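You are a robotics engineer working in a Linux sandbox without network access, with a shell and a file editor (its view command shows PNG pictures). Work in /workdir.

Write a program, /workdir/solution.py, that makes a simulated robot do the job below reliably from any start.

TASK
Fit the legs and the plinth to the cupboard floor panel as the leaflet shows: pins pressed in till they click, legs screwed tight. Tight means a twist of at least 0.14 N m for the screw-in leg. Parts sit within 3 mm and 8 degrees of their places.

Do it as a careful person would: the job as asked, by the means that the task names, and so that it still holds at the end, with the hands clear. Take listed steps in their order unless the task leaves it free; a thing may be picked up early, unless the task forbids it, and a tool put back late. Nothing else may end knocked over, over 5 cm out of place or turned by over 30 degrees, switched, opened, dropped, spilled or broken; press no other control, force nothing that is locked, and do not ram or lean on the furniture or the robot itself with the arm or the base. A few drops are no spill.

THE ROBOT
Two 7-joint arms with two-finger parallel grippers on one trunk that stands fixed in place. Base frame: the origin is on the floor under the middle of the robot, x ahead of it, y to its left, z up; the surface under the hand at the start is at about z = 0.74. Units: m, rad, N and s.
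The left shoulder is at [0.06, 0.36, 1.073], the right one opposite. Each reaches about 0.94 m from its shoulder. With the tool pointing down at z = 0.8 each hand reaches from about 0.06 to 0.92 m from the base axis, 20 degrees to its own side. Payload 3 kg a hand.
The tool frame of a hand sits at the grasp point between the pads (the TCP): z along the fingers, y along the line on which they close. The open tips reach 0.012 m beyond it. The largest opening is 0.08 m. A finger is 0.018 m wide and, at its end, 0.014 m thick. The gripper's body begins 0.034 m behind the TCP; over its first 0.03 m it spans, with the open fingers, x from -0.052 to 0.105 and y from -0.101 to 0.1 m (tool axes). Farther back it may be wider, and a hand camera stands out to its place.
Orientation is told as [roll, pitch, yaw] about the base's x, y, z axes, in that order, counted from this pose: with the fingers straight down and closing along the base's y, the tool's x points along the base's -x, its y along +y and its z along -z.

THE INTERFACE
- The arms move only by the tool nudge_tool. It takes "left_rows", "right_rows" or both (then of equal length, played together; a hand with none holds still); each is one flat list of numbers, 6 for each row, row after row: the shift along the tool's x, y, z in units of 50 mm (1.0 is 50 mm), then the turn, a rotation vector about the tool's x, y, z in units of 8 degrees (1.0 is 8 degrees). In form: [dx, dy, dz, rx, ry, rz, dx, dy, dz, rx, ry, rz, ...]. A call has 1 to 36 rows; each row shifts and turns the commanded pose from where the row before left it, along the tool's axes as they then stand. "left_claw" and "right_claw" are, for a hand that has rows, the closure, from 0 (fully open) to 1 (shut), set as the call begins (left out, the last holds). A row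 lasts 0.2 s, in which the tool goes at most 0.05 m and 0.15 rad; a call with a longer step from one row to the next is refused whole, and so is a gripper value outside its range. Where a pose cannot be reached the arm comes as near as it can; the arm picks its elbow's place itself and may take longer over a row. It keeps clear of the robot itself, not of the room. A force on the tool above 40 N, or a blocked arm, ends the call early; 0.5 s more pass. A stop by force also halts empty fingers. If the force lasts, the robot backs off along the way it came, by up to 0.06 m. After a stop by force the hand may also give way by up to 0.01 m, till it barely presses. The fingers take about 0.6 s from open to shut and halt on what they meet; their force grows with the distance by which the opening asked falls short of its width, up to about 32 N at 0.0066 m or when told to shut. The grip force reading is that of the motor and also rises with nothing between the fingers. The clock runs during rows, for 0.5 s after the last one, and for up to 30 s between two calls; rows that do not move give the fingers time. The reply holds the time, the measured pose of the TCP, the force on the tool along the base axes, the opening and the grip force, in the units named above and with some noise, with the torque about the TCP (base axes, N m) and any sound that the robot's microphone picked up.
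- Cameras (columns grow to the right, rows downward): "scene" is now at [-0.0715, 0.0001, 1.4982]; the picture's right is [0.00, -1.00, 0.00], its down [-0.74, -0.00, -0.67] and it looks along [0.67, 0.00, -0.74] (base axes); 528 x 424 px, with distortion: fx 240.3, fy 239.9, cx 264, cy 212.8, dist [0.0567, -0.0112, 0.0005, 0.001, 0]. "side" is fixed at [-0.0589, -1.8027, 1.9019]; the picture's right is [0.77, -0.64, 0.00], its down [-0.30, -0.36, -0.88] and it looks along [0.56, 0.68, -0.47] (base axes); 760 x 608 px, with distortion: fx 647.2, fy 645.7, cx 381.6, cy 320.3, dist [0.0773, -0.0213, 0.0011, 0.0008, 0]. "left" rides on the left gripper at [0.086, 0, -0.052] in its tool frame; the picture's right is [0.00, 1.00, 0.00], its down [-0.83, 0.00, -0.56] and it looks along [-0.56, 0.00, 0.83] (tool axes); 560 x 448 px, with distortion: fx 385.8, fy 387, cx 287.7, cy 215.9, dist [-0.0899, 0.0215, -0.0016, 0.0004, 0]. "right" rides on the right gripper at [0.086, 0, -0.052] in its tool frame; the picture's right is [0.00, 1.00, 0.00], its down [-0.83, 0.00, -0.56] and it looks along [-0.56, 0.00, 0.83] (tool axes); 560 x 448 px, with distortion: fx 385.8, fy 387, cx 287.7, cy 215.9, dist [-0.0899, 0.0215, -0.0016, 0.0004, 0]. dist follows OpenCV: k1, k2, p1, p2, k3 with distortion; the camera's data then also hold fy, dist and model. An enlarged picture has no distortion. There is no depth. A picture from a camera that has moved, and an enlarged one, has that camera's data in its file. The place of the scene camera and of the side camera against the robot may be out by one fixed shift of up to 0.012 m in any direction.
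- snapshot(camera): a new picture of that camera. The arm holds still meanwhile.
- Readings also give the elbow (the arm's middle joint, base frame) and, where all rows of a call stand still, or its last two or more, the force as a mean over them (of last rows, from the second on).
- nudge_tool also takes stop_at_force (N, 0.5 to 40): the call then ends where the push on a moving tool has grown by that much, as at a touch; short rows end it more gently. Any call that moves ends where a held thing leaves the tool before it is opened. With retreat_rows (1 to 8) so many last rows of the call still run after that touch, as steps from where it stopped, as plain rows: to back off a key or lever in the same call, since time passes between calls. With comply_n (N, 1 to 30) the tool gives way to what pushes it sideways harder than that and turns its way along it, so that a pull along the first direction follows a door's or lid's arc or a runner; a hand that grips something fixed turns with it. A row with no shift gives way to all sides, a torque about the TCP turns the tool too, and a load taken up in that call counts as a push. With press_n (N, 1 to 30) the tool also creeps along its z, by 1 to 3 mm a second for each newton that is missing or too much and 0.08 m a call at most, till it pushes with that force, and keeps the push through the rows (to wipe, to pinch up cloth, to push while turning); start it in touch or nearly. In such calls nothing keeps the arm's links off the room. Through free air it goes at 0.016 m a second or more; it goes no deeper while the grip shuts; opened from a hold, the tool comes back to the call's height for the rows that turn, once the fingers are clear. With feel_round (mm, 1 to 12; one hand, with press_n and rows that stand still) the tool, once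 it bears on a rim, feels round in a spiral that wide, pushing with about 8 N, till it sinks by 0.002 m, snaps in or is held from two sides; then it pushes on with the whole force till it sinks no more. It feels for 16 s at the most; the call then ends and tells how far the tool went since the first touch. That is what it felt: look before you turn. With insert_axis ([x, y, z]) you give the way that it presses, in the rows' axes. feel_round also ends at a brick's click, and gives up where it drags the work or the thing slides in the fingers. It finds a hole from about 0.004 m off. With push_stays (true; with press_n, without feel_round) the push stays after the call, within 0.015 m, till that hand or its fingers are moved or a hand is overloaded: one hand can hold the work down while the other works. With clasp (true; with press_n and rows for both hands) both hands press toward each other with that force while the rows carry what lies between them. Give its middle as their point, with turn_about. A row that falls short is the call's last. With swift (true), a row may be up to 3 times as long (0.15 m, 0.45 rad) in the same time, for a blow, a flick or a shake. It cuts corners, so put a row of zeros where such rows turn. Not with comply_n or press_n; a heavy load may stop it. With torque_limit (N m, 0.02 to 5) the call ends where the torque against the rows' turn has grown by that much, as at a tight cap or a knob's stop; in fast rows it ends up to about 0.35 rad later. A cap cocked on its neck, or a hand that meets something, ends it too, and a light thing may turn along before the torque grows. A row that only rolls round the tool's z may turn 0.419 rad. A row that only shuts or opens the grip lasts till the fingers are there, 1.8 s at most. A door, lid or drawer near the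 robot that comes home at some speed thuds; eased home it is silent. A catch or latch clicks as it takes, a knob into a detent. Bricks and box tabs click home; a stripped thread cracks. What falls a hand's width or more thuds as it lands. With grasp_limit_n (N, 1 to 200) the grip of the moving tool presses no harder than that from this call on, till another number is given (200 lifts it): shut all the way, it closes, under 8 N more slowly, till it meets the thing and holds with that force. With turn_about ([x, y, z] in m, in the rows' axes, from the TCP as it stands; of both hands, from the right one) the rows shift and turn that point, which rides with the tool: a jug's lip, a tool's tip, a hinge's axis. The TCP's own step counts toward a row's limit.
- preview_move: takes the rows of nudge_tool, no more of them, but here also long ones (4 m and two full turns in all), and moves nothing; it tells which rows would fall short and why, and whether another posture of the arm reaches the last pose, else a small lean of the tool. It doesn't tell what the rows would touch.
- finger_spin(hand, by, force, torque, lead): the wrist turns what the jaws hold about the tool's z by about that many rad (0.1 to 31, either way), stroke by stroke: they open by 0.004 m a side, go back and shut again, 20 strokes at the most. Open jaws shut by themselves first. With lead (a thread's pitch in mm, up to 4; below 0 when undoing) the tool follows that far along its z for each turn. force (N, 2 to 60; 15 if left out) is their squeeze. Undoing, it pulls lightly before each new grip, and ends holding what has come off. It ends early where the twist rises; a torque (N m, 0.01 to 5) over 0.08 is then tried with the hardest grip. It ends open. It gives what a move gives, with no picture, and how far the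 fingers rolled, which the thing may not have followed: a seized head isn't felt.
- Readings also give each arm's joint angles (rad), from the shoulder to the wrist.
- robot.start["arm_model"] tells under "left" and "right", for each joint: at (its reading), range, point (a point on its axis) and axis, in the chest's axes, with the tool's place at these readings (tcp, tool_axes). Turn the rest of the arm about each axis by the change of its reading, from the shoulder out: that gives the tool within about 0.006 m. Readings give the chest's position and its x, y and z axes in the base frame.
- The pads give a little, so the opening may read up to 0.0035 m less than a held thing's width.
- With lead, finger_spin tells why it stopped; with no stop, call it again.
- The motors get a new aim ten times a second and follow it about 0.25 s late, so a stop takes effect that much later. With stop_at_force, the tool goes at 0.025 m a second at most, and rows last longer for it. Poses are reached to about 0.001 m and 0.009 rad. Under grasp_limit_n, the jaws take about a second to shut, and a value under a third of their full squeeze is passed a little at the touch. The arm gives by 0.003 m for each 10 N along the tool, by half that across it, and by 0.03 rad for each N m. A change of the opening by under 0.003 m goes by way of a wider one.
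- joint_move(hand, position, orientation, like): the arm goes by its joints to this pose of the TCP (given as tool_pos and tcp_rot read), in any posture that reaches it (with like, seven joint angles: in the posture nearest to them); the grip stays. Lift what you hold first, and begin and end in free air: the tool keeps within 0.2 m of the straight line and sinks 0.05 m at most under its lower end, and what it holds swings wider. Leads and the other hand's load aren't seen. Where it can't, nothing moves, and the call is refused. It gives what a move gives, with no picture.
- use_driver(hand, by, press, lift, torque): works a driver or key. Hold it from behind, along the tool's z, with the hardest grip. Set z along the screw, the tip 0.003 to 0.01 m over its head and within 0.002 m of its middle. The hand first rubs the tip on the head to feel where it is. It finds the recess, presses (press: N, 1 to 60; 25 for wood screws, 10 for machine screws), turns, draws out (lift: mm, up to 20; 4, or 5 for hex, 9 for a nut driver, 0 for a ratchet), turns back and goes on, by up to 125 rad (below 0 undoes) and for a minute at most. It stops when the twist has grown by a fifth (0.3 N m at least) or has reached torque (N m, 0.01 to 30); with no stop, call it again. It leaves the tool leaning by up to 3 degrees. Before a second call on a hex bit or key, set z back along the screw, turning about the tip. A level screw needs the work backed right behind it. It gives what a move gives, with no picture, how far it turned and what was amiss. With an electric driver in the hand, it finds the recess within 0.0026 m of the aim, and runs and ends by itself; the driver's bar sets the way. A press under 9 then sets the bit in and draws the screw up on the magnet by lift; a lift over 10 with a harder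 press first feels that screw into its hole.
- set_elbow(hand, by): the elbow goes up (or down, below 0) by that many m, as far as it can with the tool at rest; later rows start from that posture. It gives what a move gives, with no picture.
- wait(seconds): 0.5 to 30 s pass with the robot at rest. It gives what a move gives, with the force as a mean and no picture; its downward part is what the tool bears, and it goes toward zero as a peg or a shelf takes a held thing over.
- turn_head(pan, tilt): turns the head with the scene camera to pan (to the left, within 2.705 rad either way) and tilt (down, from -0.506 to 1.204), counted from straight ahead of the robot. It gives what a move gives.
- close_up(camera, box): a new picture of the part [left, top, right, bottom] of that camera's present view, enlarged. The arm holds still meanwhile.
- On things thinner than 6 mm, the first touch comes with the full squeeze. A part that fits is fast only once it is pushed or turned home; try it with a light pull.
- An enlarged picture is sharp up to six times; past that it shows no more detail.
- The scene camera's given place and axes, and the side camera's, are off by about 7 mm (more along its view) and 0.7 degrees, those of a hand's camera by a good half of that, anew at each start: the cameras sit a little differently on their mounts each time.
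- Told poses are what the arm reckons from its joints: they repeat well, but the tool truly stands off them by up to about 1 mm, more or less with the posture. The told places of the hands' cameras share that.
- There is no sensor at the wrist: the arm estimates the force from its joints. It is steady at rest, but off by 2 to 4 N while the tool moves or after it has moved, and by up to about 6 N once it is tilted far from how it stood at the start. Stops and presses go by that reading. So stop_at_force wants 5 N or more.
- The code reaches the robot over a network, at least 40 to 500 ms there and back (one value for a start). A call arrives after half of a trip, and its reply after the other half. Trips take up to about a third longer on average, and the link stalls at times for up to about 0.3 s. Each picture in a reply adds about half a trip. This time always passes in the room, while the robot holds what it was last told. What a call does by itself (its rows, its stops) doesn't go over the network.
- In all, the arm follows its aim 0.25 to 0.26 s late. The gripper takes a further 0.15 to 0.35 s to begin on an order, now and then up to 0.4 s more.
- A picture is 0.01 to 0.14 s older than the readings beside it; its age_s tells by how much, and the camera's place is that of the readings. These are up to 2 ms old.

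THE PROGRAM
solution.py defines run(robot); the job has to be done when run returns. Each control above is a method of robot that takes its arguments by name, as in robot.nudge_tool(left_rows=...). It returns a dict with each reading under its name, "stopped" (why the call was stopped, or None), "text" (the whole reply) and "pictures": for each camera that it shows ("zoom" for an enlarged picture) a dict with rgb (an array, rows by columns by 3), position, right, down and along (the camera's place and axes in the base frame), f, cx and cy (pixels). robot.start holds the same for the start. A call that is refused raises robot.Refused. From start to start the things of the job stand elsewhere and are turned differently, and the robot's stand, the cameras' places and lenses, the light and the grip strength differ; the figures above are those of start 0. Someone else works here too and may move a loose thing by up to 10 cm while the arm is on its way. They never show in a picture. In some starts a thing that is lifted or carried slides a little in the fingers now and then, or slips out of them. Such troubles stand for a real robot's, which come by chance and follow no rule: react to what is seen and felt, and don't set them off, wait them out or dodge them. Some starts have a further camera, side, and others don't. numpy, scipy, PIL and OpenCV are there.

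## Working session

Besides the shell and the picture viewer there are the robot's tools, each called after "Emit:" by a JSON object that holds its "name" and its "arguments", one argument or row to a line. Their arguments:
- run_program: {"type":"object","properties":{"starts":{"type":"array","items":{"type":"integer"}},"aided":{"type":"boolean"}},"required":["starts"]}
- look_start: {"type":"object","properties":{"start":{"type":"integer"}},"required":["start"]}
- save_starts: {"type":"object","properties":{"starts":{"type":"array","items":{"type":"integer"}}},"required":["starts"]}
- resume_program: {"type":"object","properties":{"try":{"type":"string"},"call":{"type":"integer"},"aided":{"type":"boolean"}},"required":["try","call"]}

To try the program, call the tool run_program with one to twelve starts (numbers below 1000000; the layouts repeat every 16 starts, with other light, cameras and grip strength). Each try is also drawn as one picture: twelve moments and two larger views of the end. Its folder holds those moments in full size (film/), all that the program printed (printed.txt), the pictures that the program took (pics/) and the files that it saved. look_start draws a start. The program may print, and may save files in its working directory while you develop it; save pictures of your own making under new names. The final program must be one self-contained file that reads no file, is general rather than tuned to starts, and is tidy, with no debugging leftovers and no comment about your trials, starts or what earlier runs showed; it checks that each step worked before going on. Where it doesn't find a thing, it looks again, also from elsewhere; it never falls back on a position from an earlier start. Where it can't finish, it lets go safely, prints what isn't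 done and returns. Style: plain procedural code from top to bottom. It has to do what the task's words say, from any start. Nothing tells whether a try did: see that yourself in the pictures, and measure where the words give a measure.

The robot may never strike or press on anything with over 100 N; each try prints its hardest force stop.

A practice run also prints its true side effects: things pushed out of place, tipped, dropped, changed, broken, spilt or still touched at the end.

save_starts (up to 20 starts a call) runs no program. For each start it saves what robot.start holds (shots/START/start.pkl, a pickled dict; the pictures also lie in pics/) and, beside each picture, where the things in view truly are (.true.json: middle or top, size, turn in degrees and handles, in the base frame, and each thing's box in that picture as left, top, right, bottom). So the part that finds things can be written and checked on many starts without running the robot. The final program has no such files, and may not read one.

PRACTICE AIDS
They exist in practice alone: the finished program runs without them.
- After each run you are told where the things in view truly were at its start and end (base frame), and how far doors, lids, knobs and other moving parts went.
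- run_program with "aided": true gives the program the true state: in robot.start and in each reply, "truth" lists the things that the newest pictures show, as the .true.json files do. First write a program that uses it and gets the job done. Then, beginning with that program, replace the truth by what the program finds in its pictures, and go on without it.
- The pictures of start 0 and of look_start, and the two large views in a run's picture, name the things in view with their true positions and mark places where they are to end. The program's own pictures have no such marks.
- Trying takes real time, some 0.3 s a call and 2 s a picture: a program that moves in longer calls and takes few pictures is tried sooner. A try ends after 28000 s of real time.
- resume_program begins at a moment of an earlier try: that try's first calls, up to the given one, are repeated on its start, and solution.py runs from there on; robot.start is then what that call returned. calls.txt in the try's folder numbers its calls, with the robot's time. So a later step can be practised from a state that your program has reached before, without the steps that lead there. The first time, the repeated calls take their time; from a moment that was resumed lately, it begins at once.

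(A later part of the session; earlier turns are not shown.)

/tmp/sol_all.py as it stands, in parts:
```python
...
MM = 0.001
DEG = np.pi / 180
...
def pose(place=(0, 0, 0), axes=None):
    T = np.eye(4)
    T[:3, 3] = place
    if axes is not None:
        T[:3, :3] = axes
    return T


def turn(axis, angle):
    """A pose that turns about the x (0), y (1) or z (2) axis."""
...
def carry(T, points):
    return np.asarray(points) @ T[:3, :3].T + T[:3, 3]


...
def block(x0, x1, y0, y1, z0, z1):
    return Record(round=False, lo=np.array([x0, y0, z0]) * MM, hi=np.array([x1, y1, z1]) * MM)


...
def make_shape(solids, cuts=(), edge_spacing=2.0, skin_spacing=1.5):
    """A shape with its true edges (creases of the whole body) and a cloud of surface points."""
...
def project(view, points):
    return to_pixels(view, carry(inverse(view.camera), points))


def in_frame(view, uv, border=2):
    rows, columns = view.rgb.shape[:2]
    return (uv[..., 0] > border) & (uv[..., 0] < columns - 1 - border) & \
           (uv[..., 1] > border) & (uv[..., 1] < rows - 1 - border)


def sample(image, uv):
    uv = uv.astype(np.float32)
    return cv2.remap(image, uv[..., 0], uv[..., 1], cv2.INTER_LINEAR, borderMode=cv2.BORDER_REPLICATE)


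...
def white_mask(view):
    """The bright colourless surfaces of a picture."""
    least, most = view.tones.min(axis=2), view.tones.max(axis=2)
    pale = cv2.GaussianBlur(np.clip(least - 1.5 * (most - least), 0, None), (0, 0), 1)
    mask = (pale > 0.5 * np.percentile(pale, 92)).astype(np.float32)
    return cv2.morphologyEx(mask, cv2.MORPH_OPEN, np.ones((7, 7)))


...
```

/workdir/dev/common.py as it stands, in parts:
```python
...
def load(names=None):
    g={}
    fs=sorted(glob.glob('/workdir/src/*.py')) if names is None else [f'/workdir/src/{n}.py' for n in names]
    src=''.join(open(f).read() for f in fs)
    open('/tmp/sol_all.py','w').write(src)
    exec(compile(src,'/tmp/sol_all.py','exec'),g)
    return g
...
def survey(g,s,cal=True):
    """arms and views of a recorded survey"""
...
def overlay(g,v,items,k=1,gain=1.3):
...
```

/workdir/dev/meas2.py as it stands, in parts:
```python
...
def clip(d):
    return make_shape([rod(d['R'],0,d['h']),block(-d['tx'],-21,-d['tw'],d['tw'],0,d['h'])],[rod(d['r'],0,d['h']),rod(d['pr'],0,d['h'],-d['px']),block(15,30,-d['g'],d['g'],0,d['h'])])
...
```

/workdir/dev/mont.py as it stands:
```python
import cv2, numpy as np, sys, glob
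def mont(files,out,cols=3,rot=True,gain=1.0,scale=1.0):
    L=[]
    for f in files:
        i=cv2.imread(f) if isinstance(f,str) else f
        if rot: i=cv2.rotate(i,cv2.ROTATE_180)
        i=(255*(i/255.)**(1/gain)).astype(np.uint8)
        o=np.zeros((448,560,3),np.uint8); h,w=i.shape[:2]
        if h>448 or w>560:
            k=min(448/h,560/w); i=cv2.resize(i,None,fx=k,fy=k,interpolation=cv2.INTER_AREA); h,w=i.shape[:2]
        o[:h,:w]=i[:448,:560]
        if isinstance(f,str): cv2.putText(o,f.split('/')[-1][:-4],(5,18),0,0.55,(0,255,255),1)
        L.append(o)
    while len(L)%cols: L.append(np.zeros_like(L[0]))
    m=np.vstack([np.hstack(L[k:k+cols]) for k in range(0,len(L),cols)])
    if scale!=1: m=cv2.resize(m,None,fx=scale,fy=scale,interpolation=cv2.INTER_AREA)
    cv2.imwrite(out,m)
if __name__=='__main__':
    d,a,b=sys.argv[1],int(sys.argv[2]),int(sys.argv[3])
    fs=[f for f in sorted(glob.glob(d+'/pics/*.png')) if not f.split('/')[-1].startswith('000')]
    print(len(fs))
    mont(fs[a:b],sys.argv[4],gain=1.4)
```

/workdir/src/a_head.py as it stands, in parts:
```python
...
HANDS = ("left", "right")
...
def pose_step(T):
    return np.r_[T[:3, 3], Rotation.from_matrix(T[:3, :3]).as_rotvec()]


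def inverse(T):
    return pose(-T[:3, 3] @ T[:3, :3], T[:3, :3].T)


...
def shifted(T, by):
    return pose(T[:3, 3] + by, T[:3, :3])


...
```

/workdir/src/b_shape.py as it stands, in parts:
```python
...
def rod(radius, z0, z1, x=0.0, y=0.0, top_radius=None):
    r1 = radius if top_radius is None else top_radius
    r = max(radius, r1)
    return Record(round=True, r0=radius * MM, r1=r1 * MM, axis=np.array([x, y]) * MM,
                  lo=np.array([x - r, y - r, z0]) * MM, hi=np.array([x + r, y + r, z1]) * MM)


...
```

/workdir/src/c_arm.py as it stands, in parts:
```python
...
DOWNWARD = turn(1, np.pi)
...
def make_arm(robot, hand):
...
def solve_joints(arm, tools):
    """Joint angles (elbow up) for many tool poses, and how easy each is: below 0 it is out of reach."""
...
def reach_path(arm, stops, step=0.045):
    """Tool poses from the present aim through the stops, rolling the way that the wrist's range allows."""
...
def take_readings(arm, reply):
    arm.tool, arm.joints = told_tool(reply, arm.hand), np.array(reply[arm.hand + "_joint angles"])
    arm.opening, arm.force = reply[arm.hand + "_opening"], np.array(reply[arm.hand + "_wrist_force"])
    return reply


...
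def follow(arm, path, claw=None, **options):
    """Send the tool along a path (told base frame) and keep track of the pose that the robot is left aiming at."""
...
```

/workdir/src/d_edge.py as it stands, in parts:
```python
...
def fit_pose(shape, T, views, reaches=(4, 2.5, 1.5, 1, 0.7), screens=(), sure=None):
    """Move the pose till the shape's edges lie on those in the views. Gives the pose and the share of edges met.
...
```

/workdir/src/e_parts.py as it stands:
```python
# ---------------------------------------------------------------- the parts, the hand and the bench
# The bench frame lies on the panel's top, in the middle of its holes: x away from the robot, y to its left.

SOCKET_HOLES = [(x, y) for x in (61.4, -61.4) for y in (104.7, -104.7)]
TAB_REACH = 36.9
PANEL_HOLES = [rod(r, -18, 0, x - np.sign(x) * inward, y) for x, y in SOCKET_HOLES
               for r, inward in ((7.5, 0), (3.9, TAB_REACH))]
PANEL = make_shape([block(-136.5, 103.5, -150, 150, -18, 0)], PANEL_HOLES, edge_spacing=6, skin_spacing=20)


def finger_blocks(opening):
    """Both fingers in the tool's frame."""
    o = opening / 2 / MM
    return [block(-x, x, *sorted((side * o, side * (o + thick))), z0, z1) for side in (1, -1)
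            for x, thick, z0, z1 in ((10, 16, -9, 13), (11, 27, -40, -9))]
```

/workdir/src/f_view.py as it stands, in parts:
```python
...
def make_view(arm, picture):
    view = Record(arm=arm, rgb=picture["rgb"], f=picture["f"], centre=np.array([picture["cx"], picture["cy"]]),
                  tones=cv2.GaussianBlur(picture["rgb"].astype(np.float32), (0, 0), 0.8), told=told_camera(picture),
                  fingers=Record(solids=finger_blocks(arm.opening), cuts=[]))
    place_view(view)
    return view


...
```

View /workdir/v/a.png

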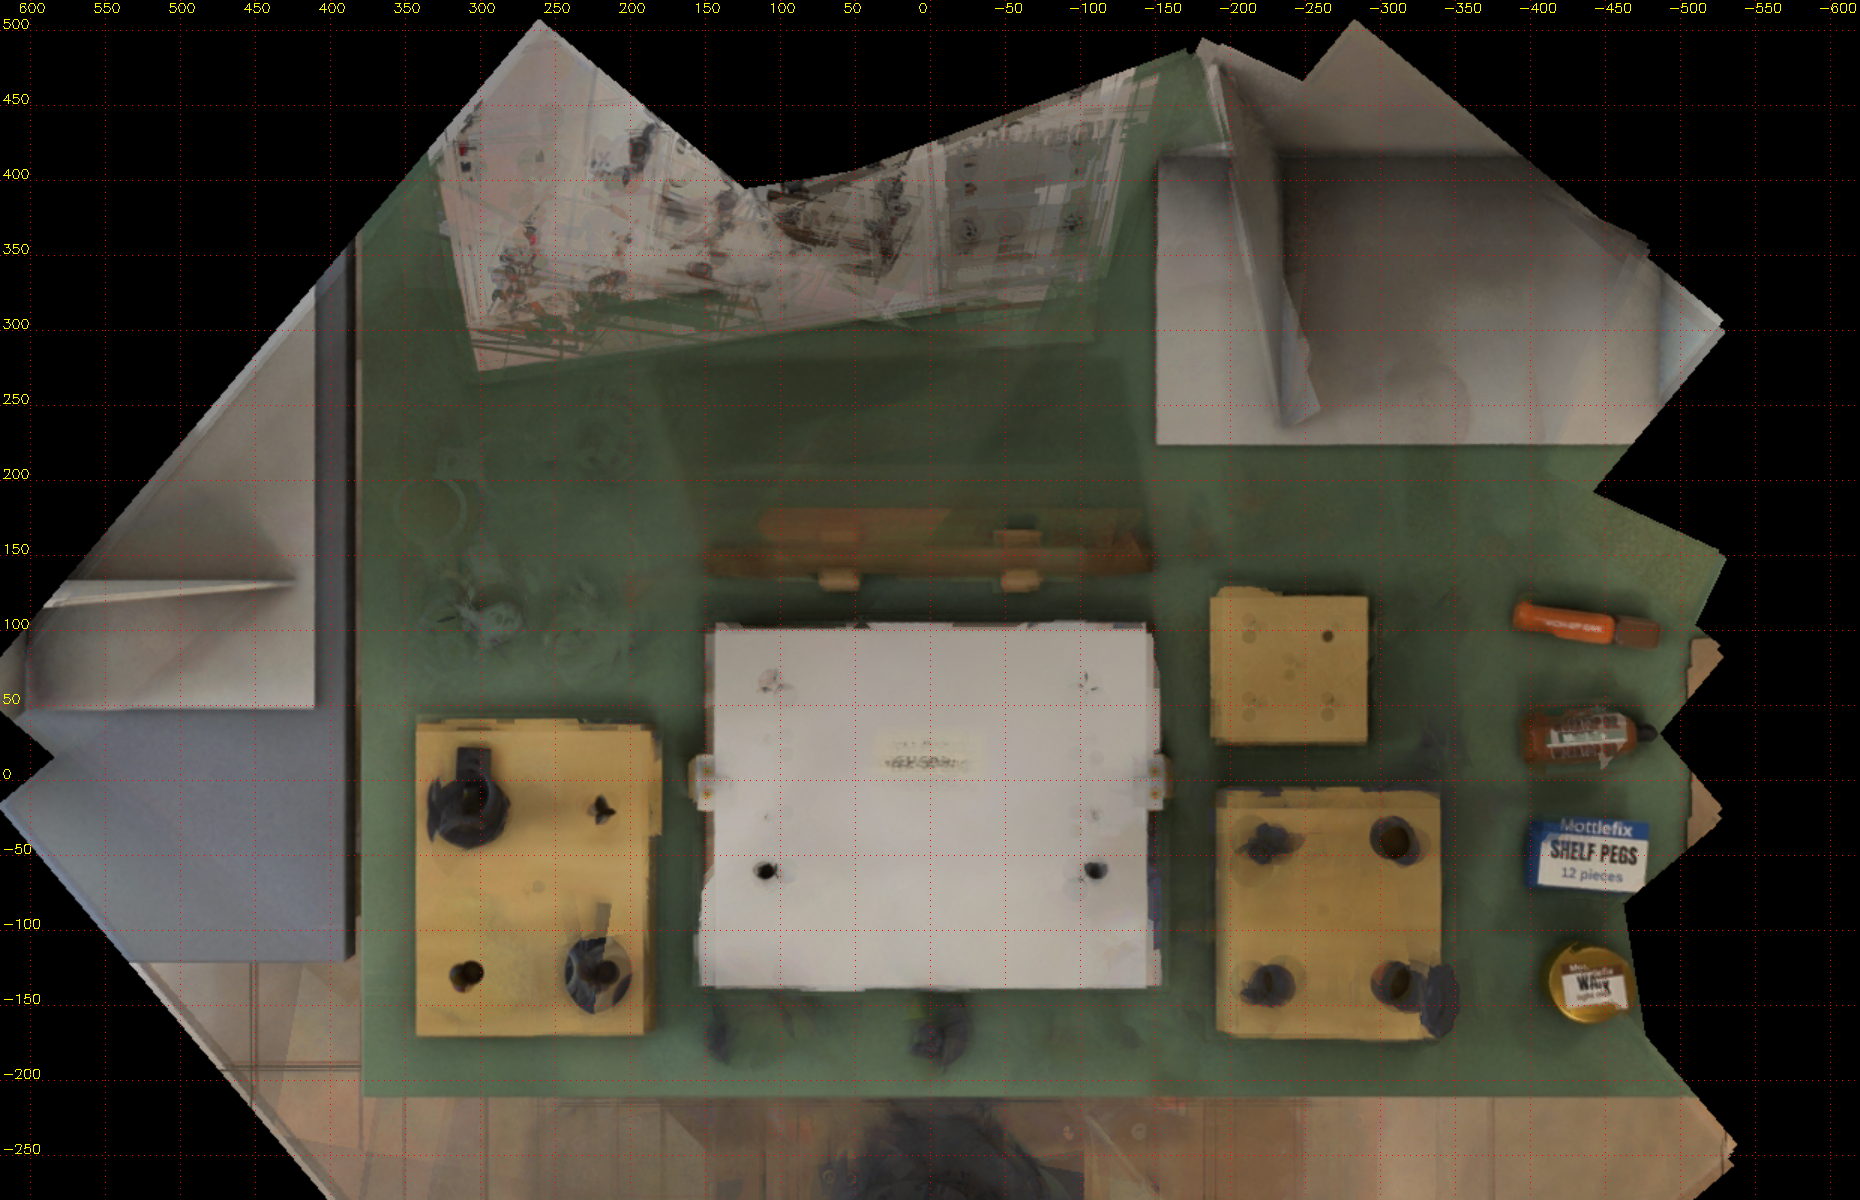

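```bash
cd /workdir/dev && cat >> common.py <<'E'
def dims(g,build,p,cases,steps=(2,1,0.5,0.25),free=None,spacing=4):
    """coordinate search on the gradient across the edges; cases: (view,T)"""
    def score(p):
        sh=g['make_shape'](*build(*p),edge_spacing=spacing,skin_spacing=50);tot=0;n=0
        for v,T in cases:
            pts,w=g['visible_edges'](sh,(g['inverse'](T)@v.camera)[:3,3])
            if not len(pts): continue
            uv=g['project'](v,g['carry'](T,pts));al=g['unit'](g['project'](v,g['carry'](T,pts+1e-4*w))-uv);nr=np.c_[-al[:,1],al[:,0]]
            ok=g['in_frame'](v,uv)
            if ok.sum()==0: continue
            d=np.linalg.norm(g['sample'](v.tones,(uv+nr*0.8)[None])-g['sample'](v.tones,(uv-nr*0.8)[None]),axis=-1)[0]
            tot+=np.sqrt(d[ok]).sum();n+=ok.sum()
        return tot/max(n,1)
    p=np.array(p,float);best=score(p)
    for st in steps:
        for rep in range(3):
            ch=False
            for i in (free if free is not None else range(len(p))):
                for sg in (1,-1):
                    while True:
                        q=p.copy();q[i]+=sg*st;sc=score(q)
                        if sc>best: best,p,ch=sc,q,True
                        else: break
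            if not ch: break
    return p,best
E
cat > m_racks.py <<'E'
from common import *
g=load();globals().update(g)
V=[]
for s in (3,8,12): V+=survey(g,s)[1]
I=np.eye(4)
def near(c,r=0.5): return [(v,I) for v in V if in_frame(v,project(v,np.array(c)*MM),40)]
for name,p,c in (('sockrack',[-168,34,190,340,0],[-70,265,0]),('legrack',[-168,-8,-338,-192,8],[-90,-265,0]),('pinrack',[26,121,-290,-190,0],[73,-240,0])):
    for z in (-4,2,8):
        p[4]=z
        print(name,dims(g,lambda a,b,c,d,z:([block(a,b,c,d,-18,z)],),p,near(c),spacing=8))
print('clamp',dims(g,lambda a,b,c,d,z:([block(a,b,c,d,0,z),block(a,b,-d,-c,0,z)],),[-10,10,140,162,3],near([0,0,0])))
V=survey(g,5)[1]+survey(g,11)[1]
print('blocks',dims(g,lambda a,b,a2,b2,c,d,z:([block(x0,x1,y0,y1,-18,z) for x0,x1 in ((a,b),(a2,b2)) for y0,y1 in ((c,d),(-d,-c))],),[128,138,158,168,48,73,-4],near([150,0,0])))
E
python m_racks.py
```

```text
sockrack (array([-166.5 ,   38.5 ,  182.75,  340.  ,   -2.25]), np.float64(6.107274224966844))
sockrack (array([-166.5 ,   38.5 ,  182.75,  340.  ,   -2.25]), np.float64(6.107274224966844))
sockrack (array([-163.75,   35.5 ,  185.  ,  338.25,    7.  ]), np.float64(4.718023803626809))
legrack (array([-166.75,   -6.75, -335.  , -190.5 ,    7.75]), np.float64(4.663830782170595))
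legrack (array([-166.5 ,   -6.5 , -334.75, -190.25,    8.  ]), np.float64(4.680170289066685))
legrack (array([-166.5 ,   -6.5 , -334.75, -190.25,    8.  ]), np.float64(4.680170289066685))
pinrack (array([  23.5 ,  123.5 , -290.  , -190.  ,   -2.25]), np.float64(6.128956588273196))
pinrack (array([  23.5 ,  123.5 , -290.  , -190.  ,   -2.25]), np.float64(6.128956588273196))
pinrack (array([  28.5 ,  123.5 , -290.  , -190.  ,   -2.25]), np.float64(5.061125979895478))
clamp (array([ -9.5 ,  10.5 , 141.  , 161.75,   2.25]), np.float64(5.05674924369207))
blocks (array([126.25, 136.75, 165.25, 165.75,  48.25,  71.5 ,  -6.75]), np.float64(4.888014353905236))
```

```bash
cd /workdir/dev && cat > m_leaf.py <<'E'
from common import *
g=load();globals().update(g)
from scipy.optimize import minimize
ims=[]
for s in (8,6,12,1):
    arms,V=survey(g,s)
    V=[v for v in V if v.tag in('far','farside','over','cal0')]
    S=make_shape([block(0,0.5,-200,200,0,250)],edge_spacing=6,skin_spacing=50)
    def P(p): return pose(np.array(p[:3])*MM)@turn(2,p[3]*DEG)@turn(1,p[4]*DEG)
    def score(p,sig):
        sh=make_shape([block(0,0.5,-p[5],p[5],0,250)],edge_spacing=8,skin_spacing=100);T=P(p);tot=0
        for v in V:
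            uv=project(v,carry(T,sh.edges));ok=in_frame(v,uv)
            if ok.any(): tot+=sample(v.G[sig],uv[ok][None]).sum()
        return -tot
    for v in V:
        t=v.tones;gr=((t[...,1]>t[...,0]*1.08)&(t[...,1]>t[...,2]*1.08)).astype(np.float32)
        w=white_mask(v)
        v.G={s_:cv2.GaussianBlur(gr,(0,0),s_)*cv2.GaussianBlur((t.mean(2)>60)*(1-gr),(0,0),s_) for s_ in (6,2)}
    best=None
    for yaw in (0,6,12):
      for x0 in (290,320):
        p=[x0,90,0,yaw,20,190]
        for sig in (6,2): r=minimize(score,p,args=(sig,),method='Nelder-Mead',options=dict(initial_simplex=np.vstack([p,p+np.diag([10,10,10,3,5,10.])*sig/6]),maxfev=300));p=r.x
        if best is None or r.fun<best.fun: best=r
    print(s,np.round(best.x,1),best.fun)
    sh=make_shape([block(0,0.5,-best.x[5],best.x[5],0,250)],edge_spacing=3,skin_spacing=100)
    ims+=[overlay(g,v,[(sh,P(best.x))]) for v in V if (v.tag,v.arm.hand) in (('far','right'),('farside','left'),('over','right'))]
mont(ims,'../v/a.png',cols=3,rot=False,scale=0.75)
E
python m_leaf.py
```

```text
8 [297.   91.1 -10.6   9.8  29.3 208.8] -39.930538177490234
6 [277.7 100.8 -15.7   3.7  30.7 211.2] -60.339805603027344
12 [348.6  75.  -38.3  10.    9.8 232.8] -35.200740814208984
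1 [321.9  99.6 -21.4  -1.8  28.7 194.9] -34.08903884887695
```

View /workdir/v/a.png

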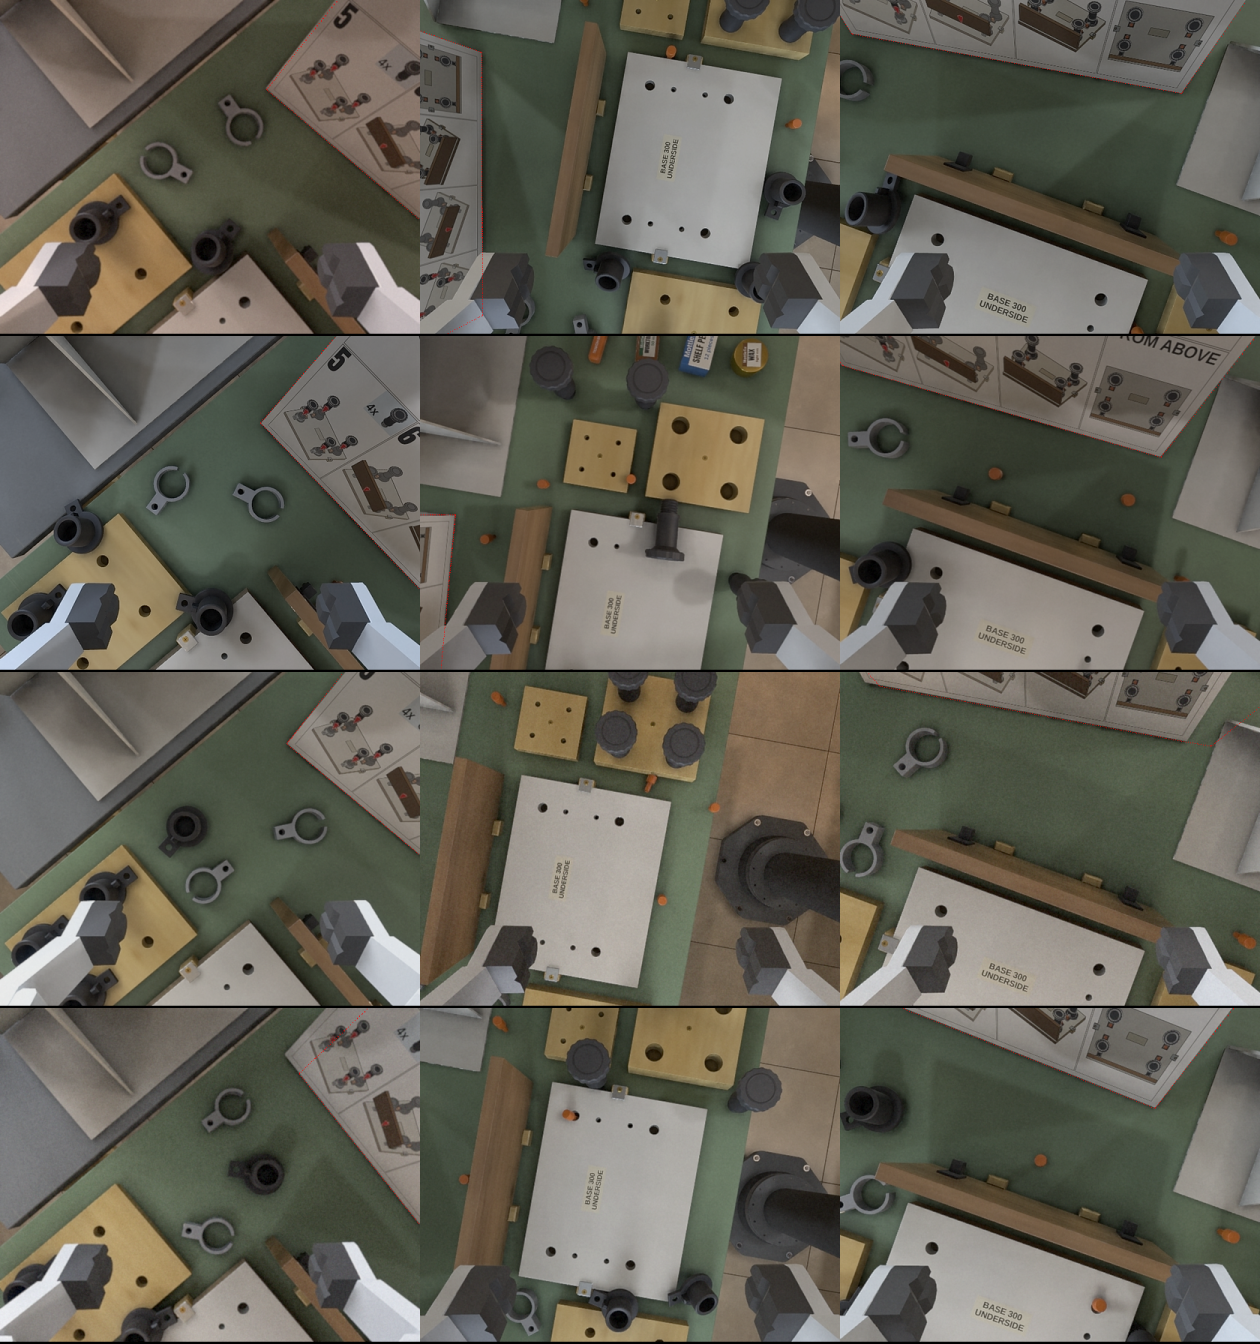

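```bash
cd /workdir && cat > dev/y_base.py <<'E'
import pickle,time
LOG=[];OUT=open('out.txt','w')
np.set_printoptions(precision=3,suppress=True,linewidth=200)
def say(*a): print(*a,file=OUT,flush=True)
SOCKET=make_shape([rod(27.8,0,4.3),rod(19,4.3,32),rod(19,32,33,top_radius=18),rod(7,-12,0),block(20,46.6,-10.8,10.8,0,4.3),block(17,25.6,-4.5,4.5,1,15.4)],[rod(13.5,8,33),rod(4.5,0,4.3,37)])
CLIP=make_shape([rod(23.7,0,13.2),block(-46,-21,-8.9,8.9,0,13.2)],[rod(19.65,0,13.2),rod(4.25,0,13.2,-38),block(15,30,-5.1,5.1,0,13.2)])
PIN=make_shape([rod(6.95,0,11.6),rod(3.8,-16,0)],edge_spacing=1)
LEG=make_shape([rod(27.1,56,66.5),rod(15.9,2,56),rod(17.3,0,2),rod(10.5,-21.5,0)],[rod(19.5,66,66.5)])
def arms_for(robot,s):
    st=pickle.load(open(f'/workdir/shots/{s}/start.pkl','rb'));c=pickle.load(open('/workdir/dev/cals.pkl','rb'))[s]
    A=[make_arm(Record(start=st),h) for h in HANDS];r=robot.wait(seconds=0.5)
    for a in A:
        a.robot=robot;a.bench,a.mount=c[a.hand]['bench'],c[a.hand]['mount'];take_readings(a,r);a.aim=a.tool
    return A
def at(arm): return inverse(arm.bench)@arm.tool
def aimed(arm): return inverse(arm.bench)@arm.aim
def zoom(arm,t,size,tag=''):
    q=carry(inverse(at(arm)@arm.lens@arm.mount),t);P=arm.picture
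    uv=cv2.projectPoints(q[None],np.zeros(3),np.zeros(3),np.array([[P['f'],0,P['cx']],[0,P['fy'],P['cy']],[0,0,1]]),P['dist'])[0].ravel()
    w=min(P['f']*size/q[2]/2,279)
    u=np.clip(uv[0],w,560-w);v=np.clip(uv[1],w*.8,448-w*.8)
    r=arm.robot.close_up(camera=arm.hand,box=[float(u-w),float(v-w*.8),float(u+w),float(v+w*.8)])
    p=r['pictures']['zoom'];LOG.append((tag,arm.hand,p,arm.opening,r.get('truth')));pickle.dump(LOG,open('log.pkl','wb'))
    v=make_view(arm,p);v.truth=r.get('truth');return v
def brief(arm,r,tag=''):
    h=arm.hand
    odd=[l[:260] for l in r['text'].split('\n') if not l.startswith(('left_','right_','chest','head','time','left j','right j','truth'))]
    say(tag,h[0],np.round(at(arm)[:3,3]*1000,1),'F',r[h+'_wrist_force'],'o',r[h+'_opening'],r[h+'_finger_force'],'t',r['time'],odd or '')
    return r
def go(arm,T,step=0.045,quiet=False,**kw):
    r=follow(arm,reach_path(arm,[arm.bench@T],step),**kw)
    return r if quiet and not r['stopped'] else brief(arm,r,'go err %s'%np.round((at(arm)[:3,3]-T[:3,3])*1000,1))
def stay(arm,n=3,**kw): return brief(arm,follow(arm,[arm.aim]*n,**kw),'stay')
def down(p,yaw=0,pitch=0): return pose(p)@turn(2,yaw)@turn(1,pitch)@DOWNWARD
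def park(a): follow(a,reach_path(a,[pose([0.35,0.42 if a.hand=='left' else -0.42,1.05])@DOWNWARD]))
def tr(v,name,c):
    c=carry(v.arm.bench,c)
    say('   truth',[(t['centre'],t['yaw'],t['tilt']) for t in v.truth or [] if name in t['name'] and np.hypot(t['centre'][0]-c[0],t['centre'][1]-c[1])<0.03])
def pick(arm,shape,T,z,yaw,op,size=0.1):
    go(arm,down(T[:3,3]+[0,0,0.13],yaw),claw=0,quiet=True)
    v=zoom(arm,T[:3,3],size,'pre');T,q=fit_pose(shape,T,[v],sure=[.01,.01,.002,.05,.05,.3])
    g=down(carry(T,[0,0,z]),yaw)
    go(arm,shifted(g,[0,0,0.04]),claw=1-op/0.08,quiet=True)
    v2=zoom(arm,T[:3,3],size,'pre2');T2,q2=fit_pose(shape,T,[v,v2],sure=[.01,.01,.002,.05,.05,.3]);say('pre',pose_step(T)*1000,round(q,2),pose_step(inverse(T)@T2)*1000,round(q2,2));T=T2
    g=down(carry(T,[0,0,z]),yaw)
    go(arm,g,step=0.01)
    G0=inverse(at(arm))@T
    stay(arm,1,claw=1);G=inverse(at(arm))@T
    go(arm,shifted(g,[0,0,0.11]),step=0.02,quiet=True)
    G2=inhand(arm,shape,G,size)
    return G,G2
def inhand(arm,shape,G,size,screens=()):
    v=zoom(arm,carry(at(arm)@G,shape.middle),size,'held');T,q=fit_pose(shape,v.tool@G,[v],screens=screens,sure=[.002]*3+[.03]*3)
    G2=inverse(v.tool)@T;say('held: was',np.round(G[:3,3]*1000,1),'now',np.round(G2[:3,3]*1000,1),'turn',np.round(pose_step(inverse(G)@G2)[3:]*1000),round(q,2));return G2
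def unload(arm):
    for i in range(3):
        f=arm.force[2]
        if f<4: break
        go(arm,shifted(aimed(arm),[0,0,(f-2)/1850]))
def sock(L,c,yaw,hole,flip,gy):
    a=(yaw+90)*DEG
    T=inverse(L.bench)@pose(np.array([c[0],c[1],c[2]-0.0225+0.012+0.001])-0.0095*np.array([np.cos(a),np.sin(a),0]))@turn(2,a)
    G0,G=pick(L,SOCKET,T,0.026,gy,0.055)
    goal=pose(hole)@turn(2,flip)
    go(L,shifted(goal,[0,0,0.1])@inverse(G),quiet=True)
    go(L,shifted(goal,[0,0,0.016])@inverse(G),step=0.02)
    go(L,shifted(goal,[0,0,-0.004])@inverse(G),step=0.004,stop_at_force=8)
    say('socket over goal',(inverse(goal)@at(L)@G)[:3,3]*1000)
    go(L,shifted(goal,[0,0,-0.008])@inverse(G),step=0.004)
    say('socket over goal',(inverse(goal)@at(L)@G)[:3,3]*1000)
    unload(L)
    stay(L,1,claw=0.3)
    go(L,shifted(aimed(L),[0,0,0.07]),claw=0.3)
    v=zoom(L,goal[:3,3],0.12,'placed');T,q=fit_pose(SOCKET,goal,[v]);say('placed',pose_step(inverse(goal)@T)*1000,q);tr(v,'socket',goal[:3,3])
    go(L,shifted(aimed(L),[0,0,0.07]),quiet=True)
    return T
def pinit(R,c,hole,gy,ty,miss=(0,0)):
    G0,G=pick(R,PIN,inverse(R.bench)@pose([c[0],c[1],0.756]),0.011,gy,0.035,0.06)
    G=G0.copy();G[1,3]=0
    goal=pose(np.array(hole)+[miss[0]*MM,miss[1]*MM,0])
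    def tool(dz):
        t=down([0,0,0],ty)
        return shifted(t,goal[:3,3]+[0,0,dz]-(t@G)[:3,3])
    over=lambda:say('pin over goal',(inverse(pose(hole))@at(R)@G)[:3,3]*1000)
    go(R,tool(0.13),quiet=True);go(R,tool(0.021),step=0.02)
    zoom(R,goal[:3,3]+[0,0,0.01],0.07,'over hole')
    go(R,tool(-0.002),step=0.004,stop_at_force=6);over()
    zoom(R,goal[:3,3]+[0,0,0.01],0.07,'touch')
    stay(R,3,press_n=15,feel_round=4);over()
    stay(R,3,press_n=28);over()
    v=zoom(R,goal[:3,3],0.07,'pressed');tr(v,'pin',goal[:3,3])
    unload(R)
    stay(R,1,claw=0.6)
    go(R,shifted(aimed(R),[0,0,0.05]));R.aim=R.tool
    v=zoom(R,goal[:3,3],0.08,'placed');tr(v,'pin',goal[:3,3])
    go(R,shifted(aimed(R),[0,0,0.1]),quiet=True)
E
cat > dev/y1.py <<'E'
def run(robot):
    L,R=arms_for(robot,3)
    park(R)
    sock(L,[0.632,0.199,0.767],-84,[0.0614,0.1047,0],np.pi,-1.4)
    sock(L,[0.525,0.197,0.767],-95,[-0.0614,0.1047,0],0,-1.57)
    park(L)
    pinit(R,[0.733,-0.196],[0.0245,0.1047,0.0043],0,0)
    go(R,down([-0.126,-0.3,0.16],0),quiet=True)
    park(R)
    # hands close together, as for a hand-over: a pin lies along y, head toward +y, at M
    M=np.array([-0.1,0,0.22])
    for lean in (40,25,10):
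        gv=pose(M+[0,-0.011,0])@turn(0,lean*DEG)@down([0,0,0],-np.pi/2)@pose([0,0,-0.006])
        tk=pose(M+[0,0.012,0])@turn(0,-90*DEG)@down([0,0,0],-np.pi/2)
        for pre in (30,):
            W=pose(M)@turn(0,pre*DEG)@pose(-M)
            say('ease',solve_joints(R,(R.bench@W@gv)[None]),solve_joints(L,(L.bench@W@tk)[None]))
            go(R,W@gv,claw=0.9);go(L,W@tk@pose([0,0,-0.06]),claw=0.6);go(L,W@tk,step=0.01)
            zoom(L,M,0.2,'handover');zoom(R,M,0.2,'handover')
            go(L,W@tk@pose([0,0,-0.06]))
    park(L);park(R)
    for yaw in (-150,170):
      for y in (-0.105,):
        t=np.array([0.17,y,0.02]);T=down([0,0,0],yaw*DEG,0.0);c=T@R.lens
        T=shifted(T,t-0.2*c[:3,2]-c[:3,3]);T[2,3]=max(T[2,3],0.13)
        say(solve_joints(R,(R.bench@T)[None]))
        go(R,shifted(T,[0,0,0.05]),claw=0);go(R,T);zoom(R,t,0.1,'lug')
    park(R)
E
cat src/a_head.py src/b_shape.py src/c_arm.py src/d_edge.py src/e_parts.py src/f_view.py dev/y_base.py dev/y1.py > solution.py
```

```text
(no output)
```

Emit:
{"name": "run_program", "arguments": {
  "starts": [3],
  "aided": true
}}

```text
start 3: the program ran to its end; ended at 140 s after 90 calls; force stops 0; side effects: none; picture: runs/010_start3/film.png
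truly, at the start (base frame, m): leg socket middle [0.525, 0.286, 0.767], turned -86.0 degrees; leg socket middle [0.525, 0.197, 0.767], turned -95.0 degrees; leg socket middle [0.633, 0.284, 0.767], turned -93.0 degrees; leg socket middle [0.632, 0.199, 0.767], turned -84.0 degrees; grey ring clip middle [0.761, 0.229, 0.747], turned 131.0 degrees; grey ring clip middle [0.864, 0.205, 0.747], turned 180.0 degrees; short oak plinth middle [0.797, -0.02, 0.789], turned -90.0 degrees; orange locking pin middle [0.516, -0.32, 0.759], turned -9.0 degrees; orange locking pin middle [0.733, -0.196, 0.754], turned 71.0 degrees; orange locking pin middle [0.47, -0.101, 0.754], turned 24.0 degrees; screw-in leg middle [0.487, -0.159, 0.784], turned -171.0 degrees; screw-in leg middle [0.469, -0.038, 0.784], turned -107.0 degrees; screw-in leg middle [0.48, 0.065, 0.784], turned 50.0 degrees; screw-in leg middle [0.746, -0.341, 0.784], turned 99.0 degrees; repair wax middle [0.51, -0.45, 0.751], turned -82.0 degrees; peg carton middle [0.59, -0.45, 0.753], turned -95.0 degrees
truly, at the end (base frame, m): leg socket middle [0.525, 0.286, 0.767], turned -86.0 degrees; leg socket middle [0.589, 0.084, 0.769], turned -91.0 degrees; leg socket middle [0.633, 0.284, 0.767], turned -93.0 degrees; leg socket middle [0.694, 0.085, 0.769], turned 90.0 degrees; grey ring clip middle [0.761, 0.229, 0.747], turned 131.0 degrees; grey ring clip middle [0.864, 0.205, 0.747], turned 180.0 degrees; short oak plinth middle [0.797, -0.02, 0.789], turned -90.0 degrees; orange locking pin middle [0.516, -0.32, 0.759], turned -9.0 degrees; orange locking pin middle [0.845, -0.128, 0.754], turned 2.0 degrees; orange locking pin middle [0.666, 0.085, 0.761], turned 74.0 degrees; orange locking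 pin middle [0.47, -0.101, 0.754], turned 24.0 degrees; screw-in leg middle [0.487, -0.159, 0.784], turned -171.0 degrees; screw-in leg middle [0.469, -0.038, 0.784], turned -107.0 degrees; screw-in leg middle [0.474, 0.061, 0.784], turned 50.0 degrees; screw-in leg middle [0.746, -0.341, 0.784], turned 99.0 degrees; repair wax middle [0.51, -0.45, 0.751], turned -82.0 degrees
```

```bash
cd /workdir; cat $(ls -d runs/* | tail -1)/out.txt | cut -c1-420
```

```text
pre [-17.807 218.155  -1.02    9.58    0.947 102.796] 0.89 [-0.045  0.071 -0.006 -0.964  0.742  1.237] 0.88
go err [ 0.3 -0.2  0.1] l [-17.5 217.8  25.1] F [1.0, -0.1, 0.7] o 0.055 0.1 t 8.5 
stay l [-17.3 217.5  26.9] F [-1.6, 1.2, 4.3] o 0.0374 23.0 t 10.4 
held: was [ 0.8 -0.5 27.9] now [ 1.7  0.1 26.8] turn [71. 10. 16.] 0.72
go err [ 1.  -0.1  2.8] l [ 62.7 104.2  45.7] F [-1.1, 1.8, 4.7] o 0.0374 22.8 t 19.3 
go err [ 2.  -0.4 21.2] l [ 63.7 103.9  44.1] F [1.7, -0.8, 0.5] o 0.0374 22.7 t 20.6 ["stopped in row 3 (left hand): the force on the tool changed by as much as was asked; the commanded pose now lies on the row's line, as far along as the tool got"]
socket over goal [-3.094  0.635 17.209]
go err [ 7.8 -1.6 21.1] l [ 69.5 102.7  40. ] F [-3.1, 4.7, 32.8] o 0.0374 23.3 t 22.5 
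socket over goal [-10.482   2.273  13.211]
go err [ 3.2 -0.7  6. ] l [ 64.9 103.6  41.5] F [1.9, 0.0, 7.9] o 0.0374 22.8 t 23.3 
go err [ 3.1 -0.8  3.8] l [ 64.8 103.5  42.5] F [-0.4, -0.4, 8.0] o 0.0374 23.2 t 24.1 
go err [ 2.3 -0.5  1.8] l [ 64.  103.8  43.8] F [0.4, -0.4, 2.2] o 0.0374 22.9 t 24.9 
stay l [ 64.  103.8  43.7] F [1.3, -0.5, 3.5] o 0.0566 0.1 t 26.1 
go err [-1.  -0.  -0.6] l [ 60.7 104.3 111.4] F [1.2, -0.4, -0.6] o 0.0566 0.1 t 27.2 
placed [  0.138   0.111   1.51    8.142   3.182 -26.605] 0.8539752530892576
   truth [([0.693, 0.085, 0.769], 89.0, 0)]
pre [-125.969  218.322   -0.869    9.364    0.279  -88.034] 0.86 [0.059 0.051 0.053 0.062 0.349 0.592] 0.86
go err [ 2.5  0.4 -6.9] l [-123.4  218.5   18.3] F [-0.4, 0.9, 0.9] o 0.055 0.1 t 37.0 
stay l [-123.4  218.5   18.2] F [0.1, -0.9, -0.2] o 0.0451 22.9 t 38.9 
held: was [-0.1 -3.2 18.9] now [ 1.4 -3.9 18.6] turn [67.  4. -1.] 0.73
go err [ 3.2 -0.3  2.4] l [-54.9 104.8  37.2] F [2.1, 4.4, 17.8] o 0.0451 23.3 t 43.6 
go err [ 3.9  1.  20.1] l [-54.2 106.1  34.9] F [0.9, 0.1, -0.2] o 0.0451 22.4 t 44.8 ["stopped in row 3 (left hand): the force on the tool changed by as much as was asked; the commanded pose now lies on the row's line, as far along as the tool got"]
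socket over goal [ 3.572  0.886 16.192]
go err [ 7.5 -0.8 19.6] l [-50.6 104.3  30.4] F [1.4, 4.3, 34.5] o 0.0451 23.0 t 46.8 
socket over goal [ 6.413 -1.159 11.873]
go err [4.7 0.7 4.6] l [-53.4 105.8  32.9] F [1.4, 0.9, 5.9] o 0.0451 23.2 t 47.5 
go err [3.6 0.3 3.3] l [-54.5 105.4  33.8] F [0.5, 0.9, 3.9] o 0.0451 23.1 t 48.3 
stay l [-54.2 105.4  33.8] F [0.4, 1.5, -1.6] o 0.0563 0.1 t 49.9 
go err [5.5 1.8 1.1] l [-52.6 106.9 101.6] F [0.8, 0.7, -1.9] o 0.0563 0.1 t 50.9 
placed [  0.165   0.556   1.445  10.441   1.966 -25.782] 0.8637356167350814
   truth [([0.589, 0.084, 0.769], -91.0, 0)]
pre [  92.069 -175.48    -0.77     0.717  -22.409    3.125] 0.97 [ 0.64   0.056 -1.421 -0.215 -2.145 43.957] 0.96
go err [0.1 0.5 4.2] r [  92.6 -175.    13. ] F [-4.3, -1.1, 9.4] o 0.0346 0.0 t 61.2 
stay r [  93.4 -173.6   13.6] F [-0.1, 1.9, 8.0] o 0.0125 22.8 t 62.5 
held: was [ 0.8 -1.9 15.8] now [-0.4  0.3 15.6] turn [-0.  2.  0.] 0.85
go err [0.3 0.5 0.4] r [ 25.6 105.2  41.4] F [-1.2, 0.6, 0.9] o 0.0125 23.1 t 68.2 
go err [ 0.4  0.6 10.6] r [ 25.7 105.3  28.6] F [0.6, 0.6, -2.9] o 0.0125 22.6 t 70.0 ["stopped in row 5 (right hand): the force on the tool changed by as much as was asked; the commanded pose now lies on the row's line, as far along as the tool got"]
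pin over goal [0.458 0.644 8.559]
stay r [ 25.  104.5  23.1] F [1.1, 0.7, -1.1] o 0.0128 22.8 t 80.8 ['the right tool went since the first touch: [-0.0011, -0.0008, -0.0033]', 'stopped in row 3 (right hand): it sank and bears again, or is held from two sides; the commanded pose is now the measured one']
pin over goal [-0.104  0.045  3.054]
stay r [ 26.7 105.3  18.1] F [-3.8, -2.9, 18.2] o 0.0128 22.6 t 81.9 ['heard: snap']
pin over goal [ 1.668  0.831 -2.045]
   truth [([0.667, 0.085, 0.761], 74.0, 4)]
go err [  1.7   0.8 -13.9] r [ 26.7 105.3  18.1] F [4.4, 3.1, 3.2] o 0.0128 22.5 t 82.8 
stay r [ 26.6 105.2  17.9] F [0.4, 0.8, 0.6] o 0.0317 0.1 t 84.5 
go err [  0.   -0.4 -16.3] r [ 25.  104.1  65.6] F [0.3, 0.7, 0.6] o 0.0317 0.1 t 85.4 
   truth [([0.666, 0.085, 0.761], 74.0, 2)]
ease (array([[0.258, 0.229, 0.092, 2.259, 1.611, 1.069, 0.705]]), array([0.658])) (array([[ 0.397,  0.213,  0.092,  2.19 ,  1.508,  0.859, -2.248]]), array([0.727]))
go err [-0.1 -0.3  0.7] r [-100.1  -15.5  217.2] F [-1.4, 3.9, 0.5] o 0.0077 0.1 t 98.0 
go err [7.  3.3 1.4] l [-93.   65.6 257.4] F [2.5, 3.2, -2.2] o 0.0323 0.0 t 102.4 
go err [5.6 2.9 2.3] l [-94.4  13.3 228.3] F [3.8, 4.7, -1.9] o 0.0323 0.0 t 104.4 
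go err [6.9 3.3 1.9] l [-93.1  65.6 257.9] F [3.4, 1.9, -2.8] o 0.0323 0.0 t 105.8 
ease (array([[0.333, 0.171, 0.096, 2.247, 1.391, 0.845, 0.929]]), array([0.67])) (array([[ 0.397,  0.213,  0.092,  2.19 ,  1.508,  0.859, -2.248]]), array([0.727]))
go err [-0.5 -0.5 -0. ] r [-100.5  -15.   217.9] F [0.1, 3.0, 0.9] o 0.0077 0.0 t 106.9 
go err [6.8 3.5 1.8] l [-93.2  65.8 257.8] F [3.0, 3.7, -3.4] o 0.0323 0.2 t 107.7 
go err [5.9 2.6 2.2] l [-94.1  13.  228.2] F [2.3, 2.5, -2.3] o 0.0323 0.3 t 109.5 
go err [7.3 3.2 2.2] l [-92.7  65.5 258.2] F [4.3, 3.0, -3.4] o 0.0323 0.3 t 110.7 
ease (array([[0.4  , 0.146, 0.099, 2.233, 1.055, 0.69 , 1.246]]), array([0.684])) (array([[ 0.397,  0.213,  0.092,  2.19 ,  1.508,  0.859, -2.248]]), array([0.727]))
go err [-0.1 -0.3  0.7] r [-100.1  -13.7  219.8] F [-0.6, 1.8, 1.4] o 0.0077 0.1 t 111.7 
go err [7.2 3.2 2.1] l [-92.8  65.5 258.1] F [1.9, 4.2, -0.4] o 0.0323 0.0 t 112.5 
go err [5.8 3.2 2.1] l [-94.2  13.6 228.1] F [2.3, 4.0, -0.4] o 0.0323 0.1 t 114.3 
go err [7.3 3.5 1.3] l [-92.7  65.8 257.3] F [4.1, 2.2, -1.6] o 0.0323 0.1 t 115.5 
(array([[ 0.285,  1.296,  0.093,  0.55 , -0.09 ,  1.407, -3.339]]), array([-1.]))
go err [-6.7 -6.4  1.1] r [185.3 -98.8 184.6] F [-0.2, 0.2, 0.9] o 0.08 0.0 t 130.2 ['right hand out of reach, approached as far as the arm can: row 27 (row 27: the arm is stretched; short by 0.009 m and 0.052 rad)']
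go err [-7.  -5.8  1.2] r [185.  -98.2 134.7] F [0.0, 0.1, 2.2] o 0.08 0.0 t 131.4 
(array([[ 0.261,  1.277,  0.094,  0.55 , -0.091,  1.39 , -2.661]]), array([-1.]))
go err [-8.1 -5.7  0.7] r [ 187.  -115.2  184.2] F [1.3, -0.2, -0.4] o 0.08 0.0 t 133.1 
go err [-8.1 -6.1  1.9] r [ 187.  -115.6  135.4] F [-0.7, -0.4, -0.1] o 0.08 0.0 t 134.9 
```

```bash
cd /workdir/dev && python - <<'E'
from common import *
L=pickle.load(open('../runs/010_start3/log.pkl','rb'))
print([(i,e[0]) for i,e in enumerate(L)])
mont([L[i][2]['rgb'][...,::-1].copy() for i in (2,10,11,12,13,15,16,19,20,21,22,14)],'../v/a.png',cols=4,rot=False,gain=1.3,scale=0.85)
E
```

```text
[(0, 'pre'), (1, 'pre2'), (2, 'held'), (3, 'placed'), (4, 'pre'), (5, 'pre2'), (6, 'held'), (7, 'placed'), (8, 'pre'), (9, 'pre2'), (10, 'held'), (11, 'over hole'), (12, 'touch'), (13, 'pressed'), (14, 'placed'), (15, 'handover'), (16, 'handover'), (17, 'handover'), (18, 'handover'), (19, 'handover'), (20, 'handover'), (21, 'lug'), (22, 'lug')]
```

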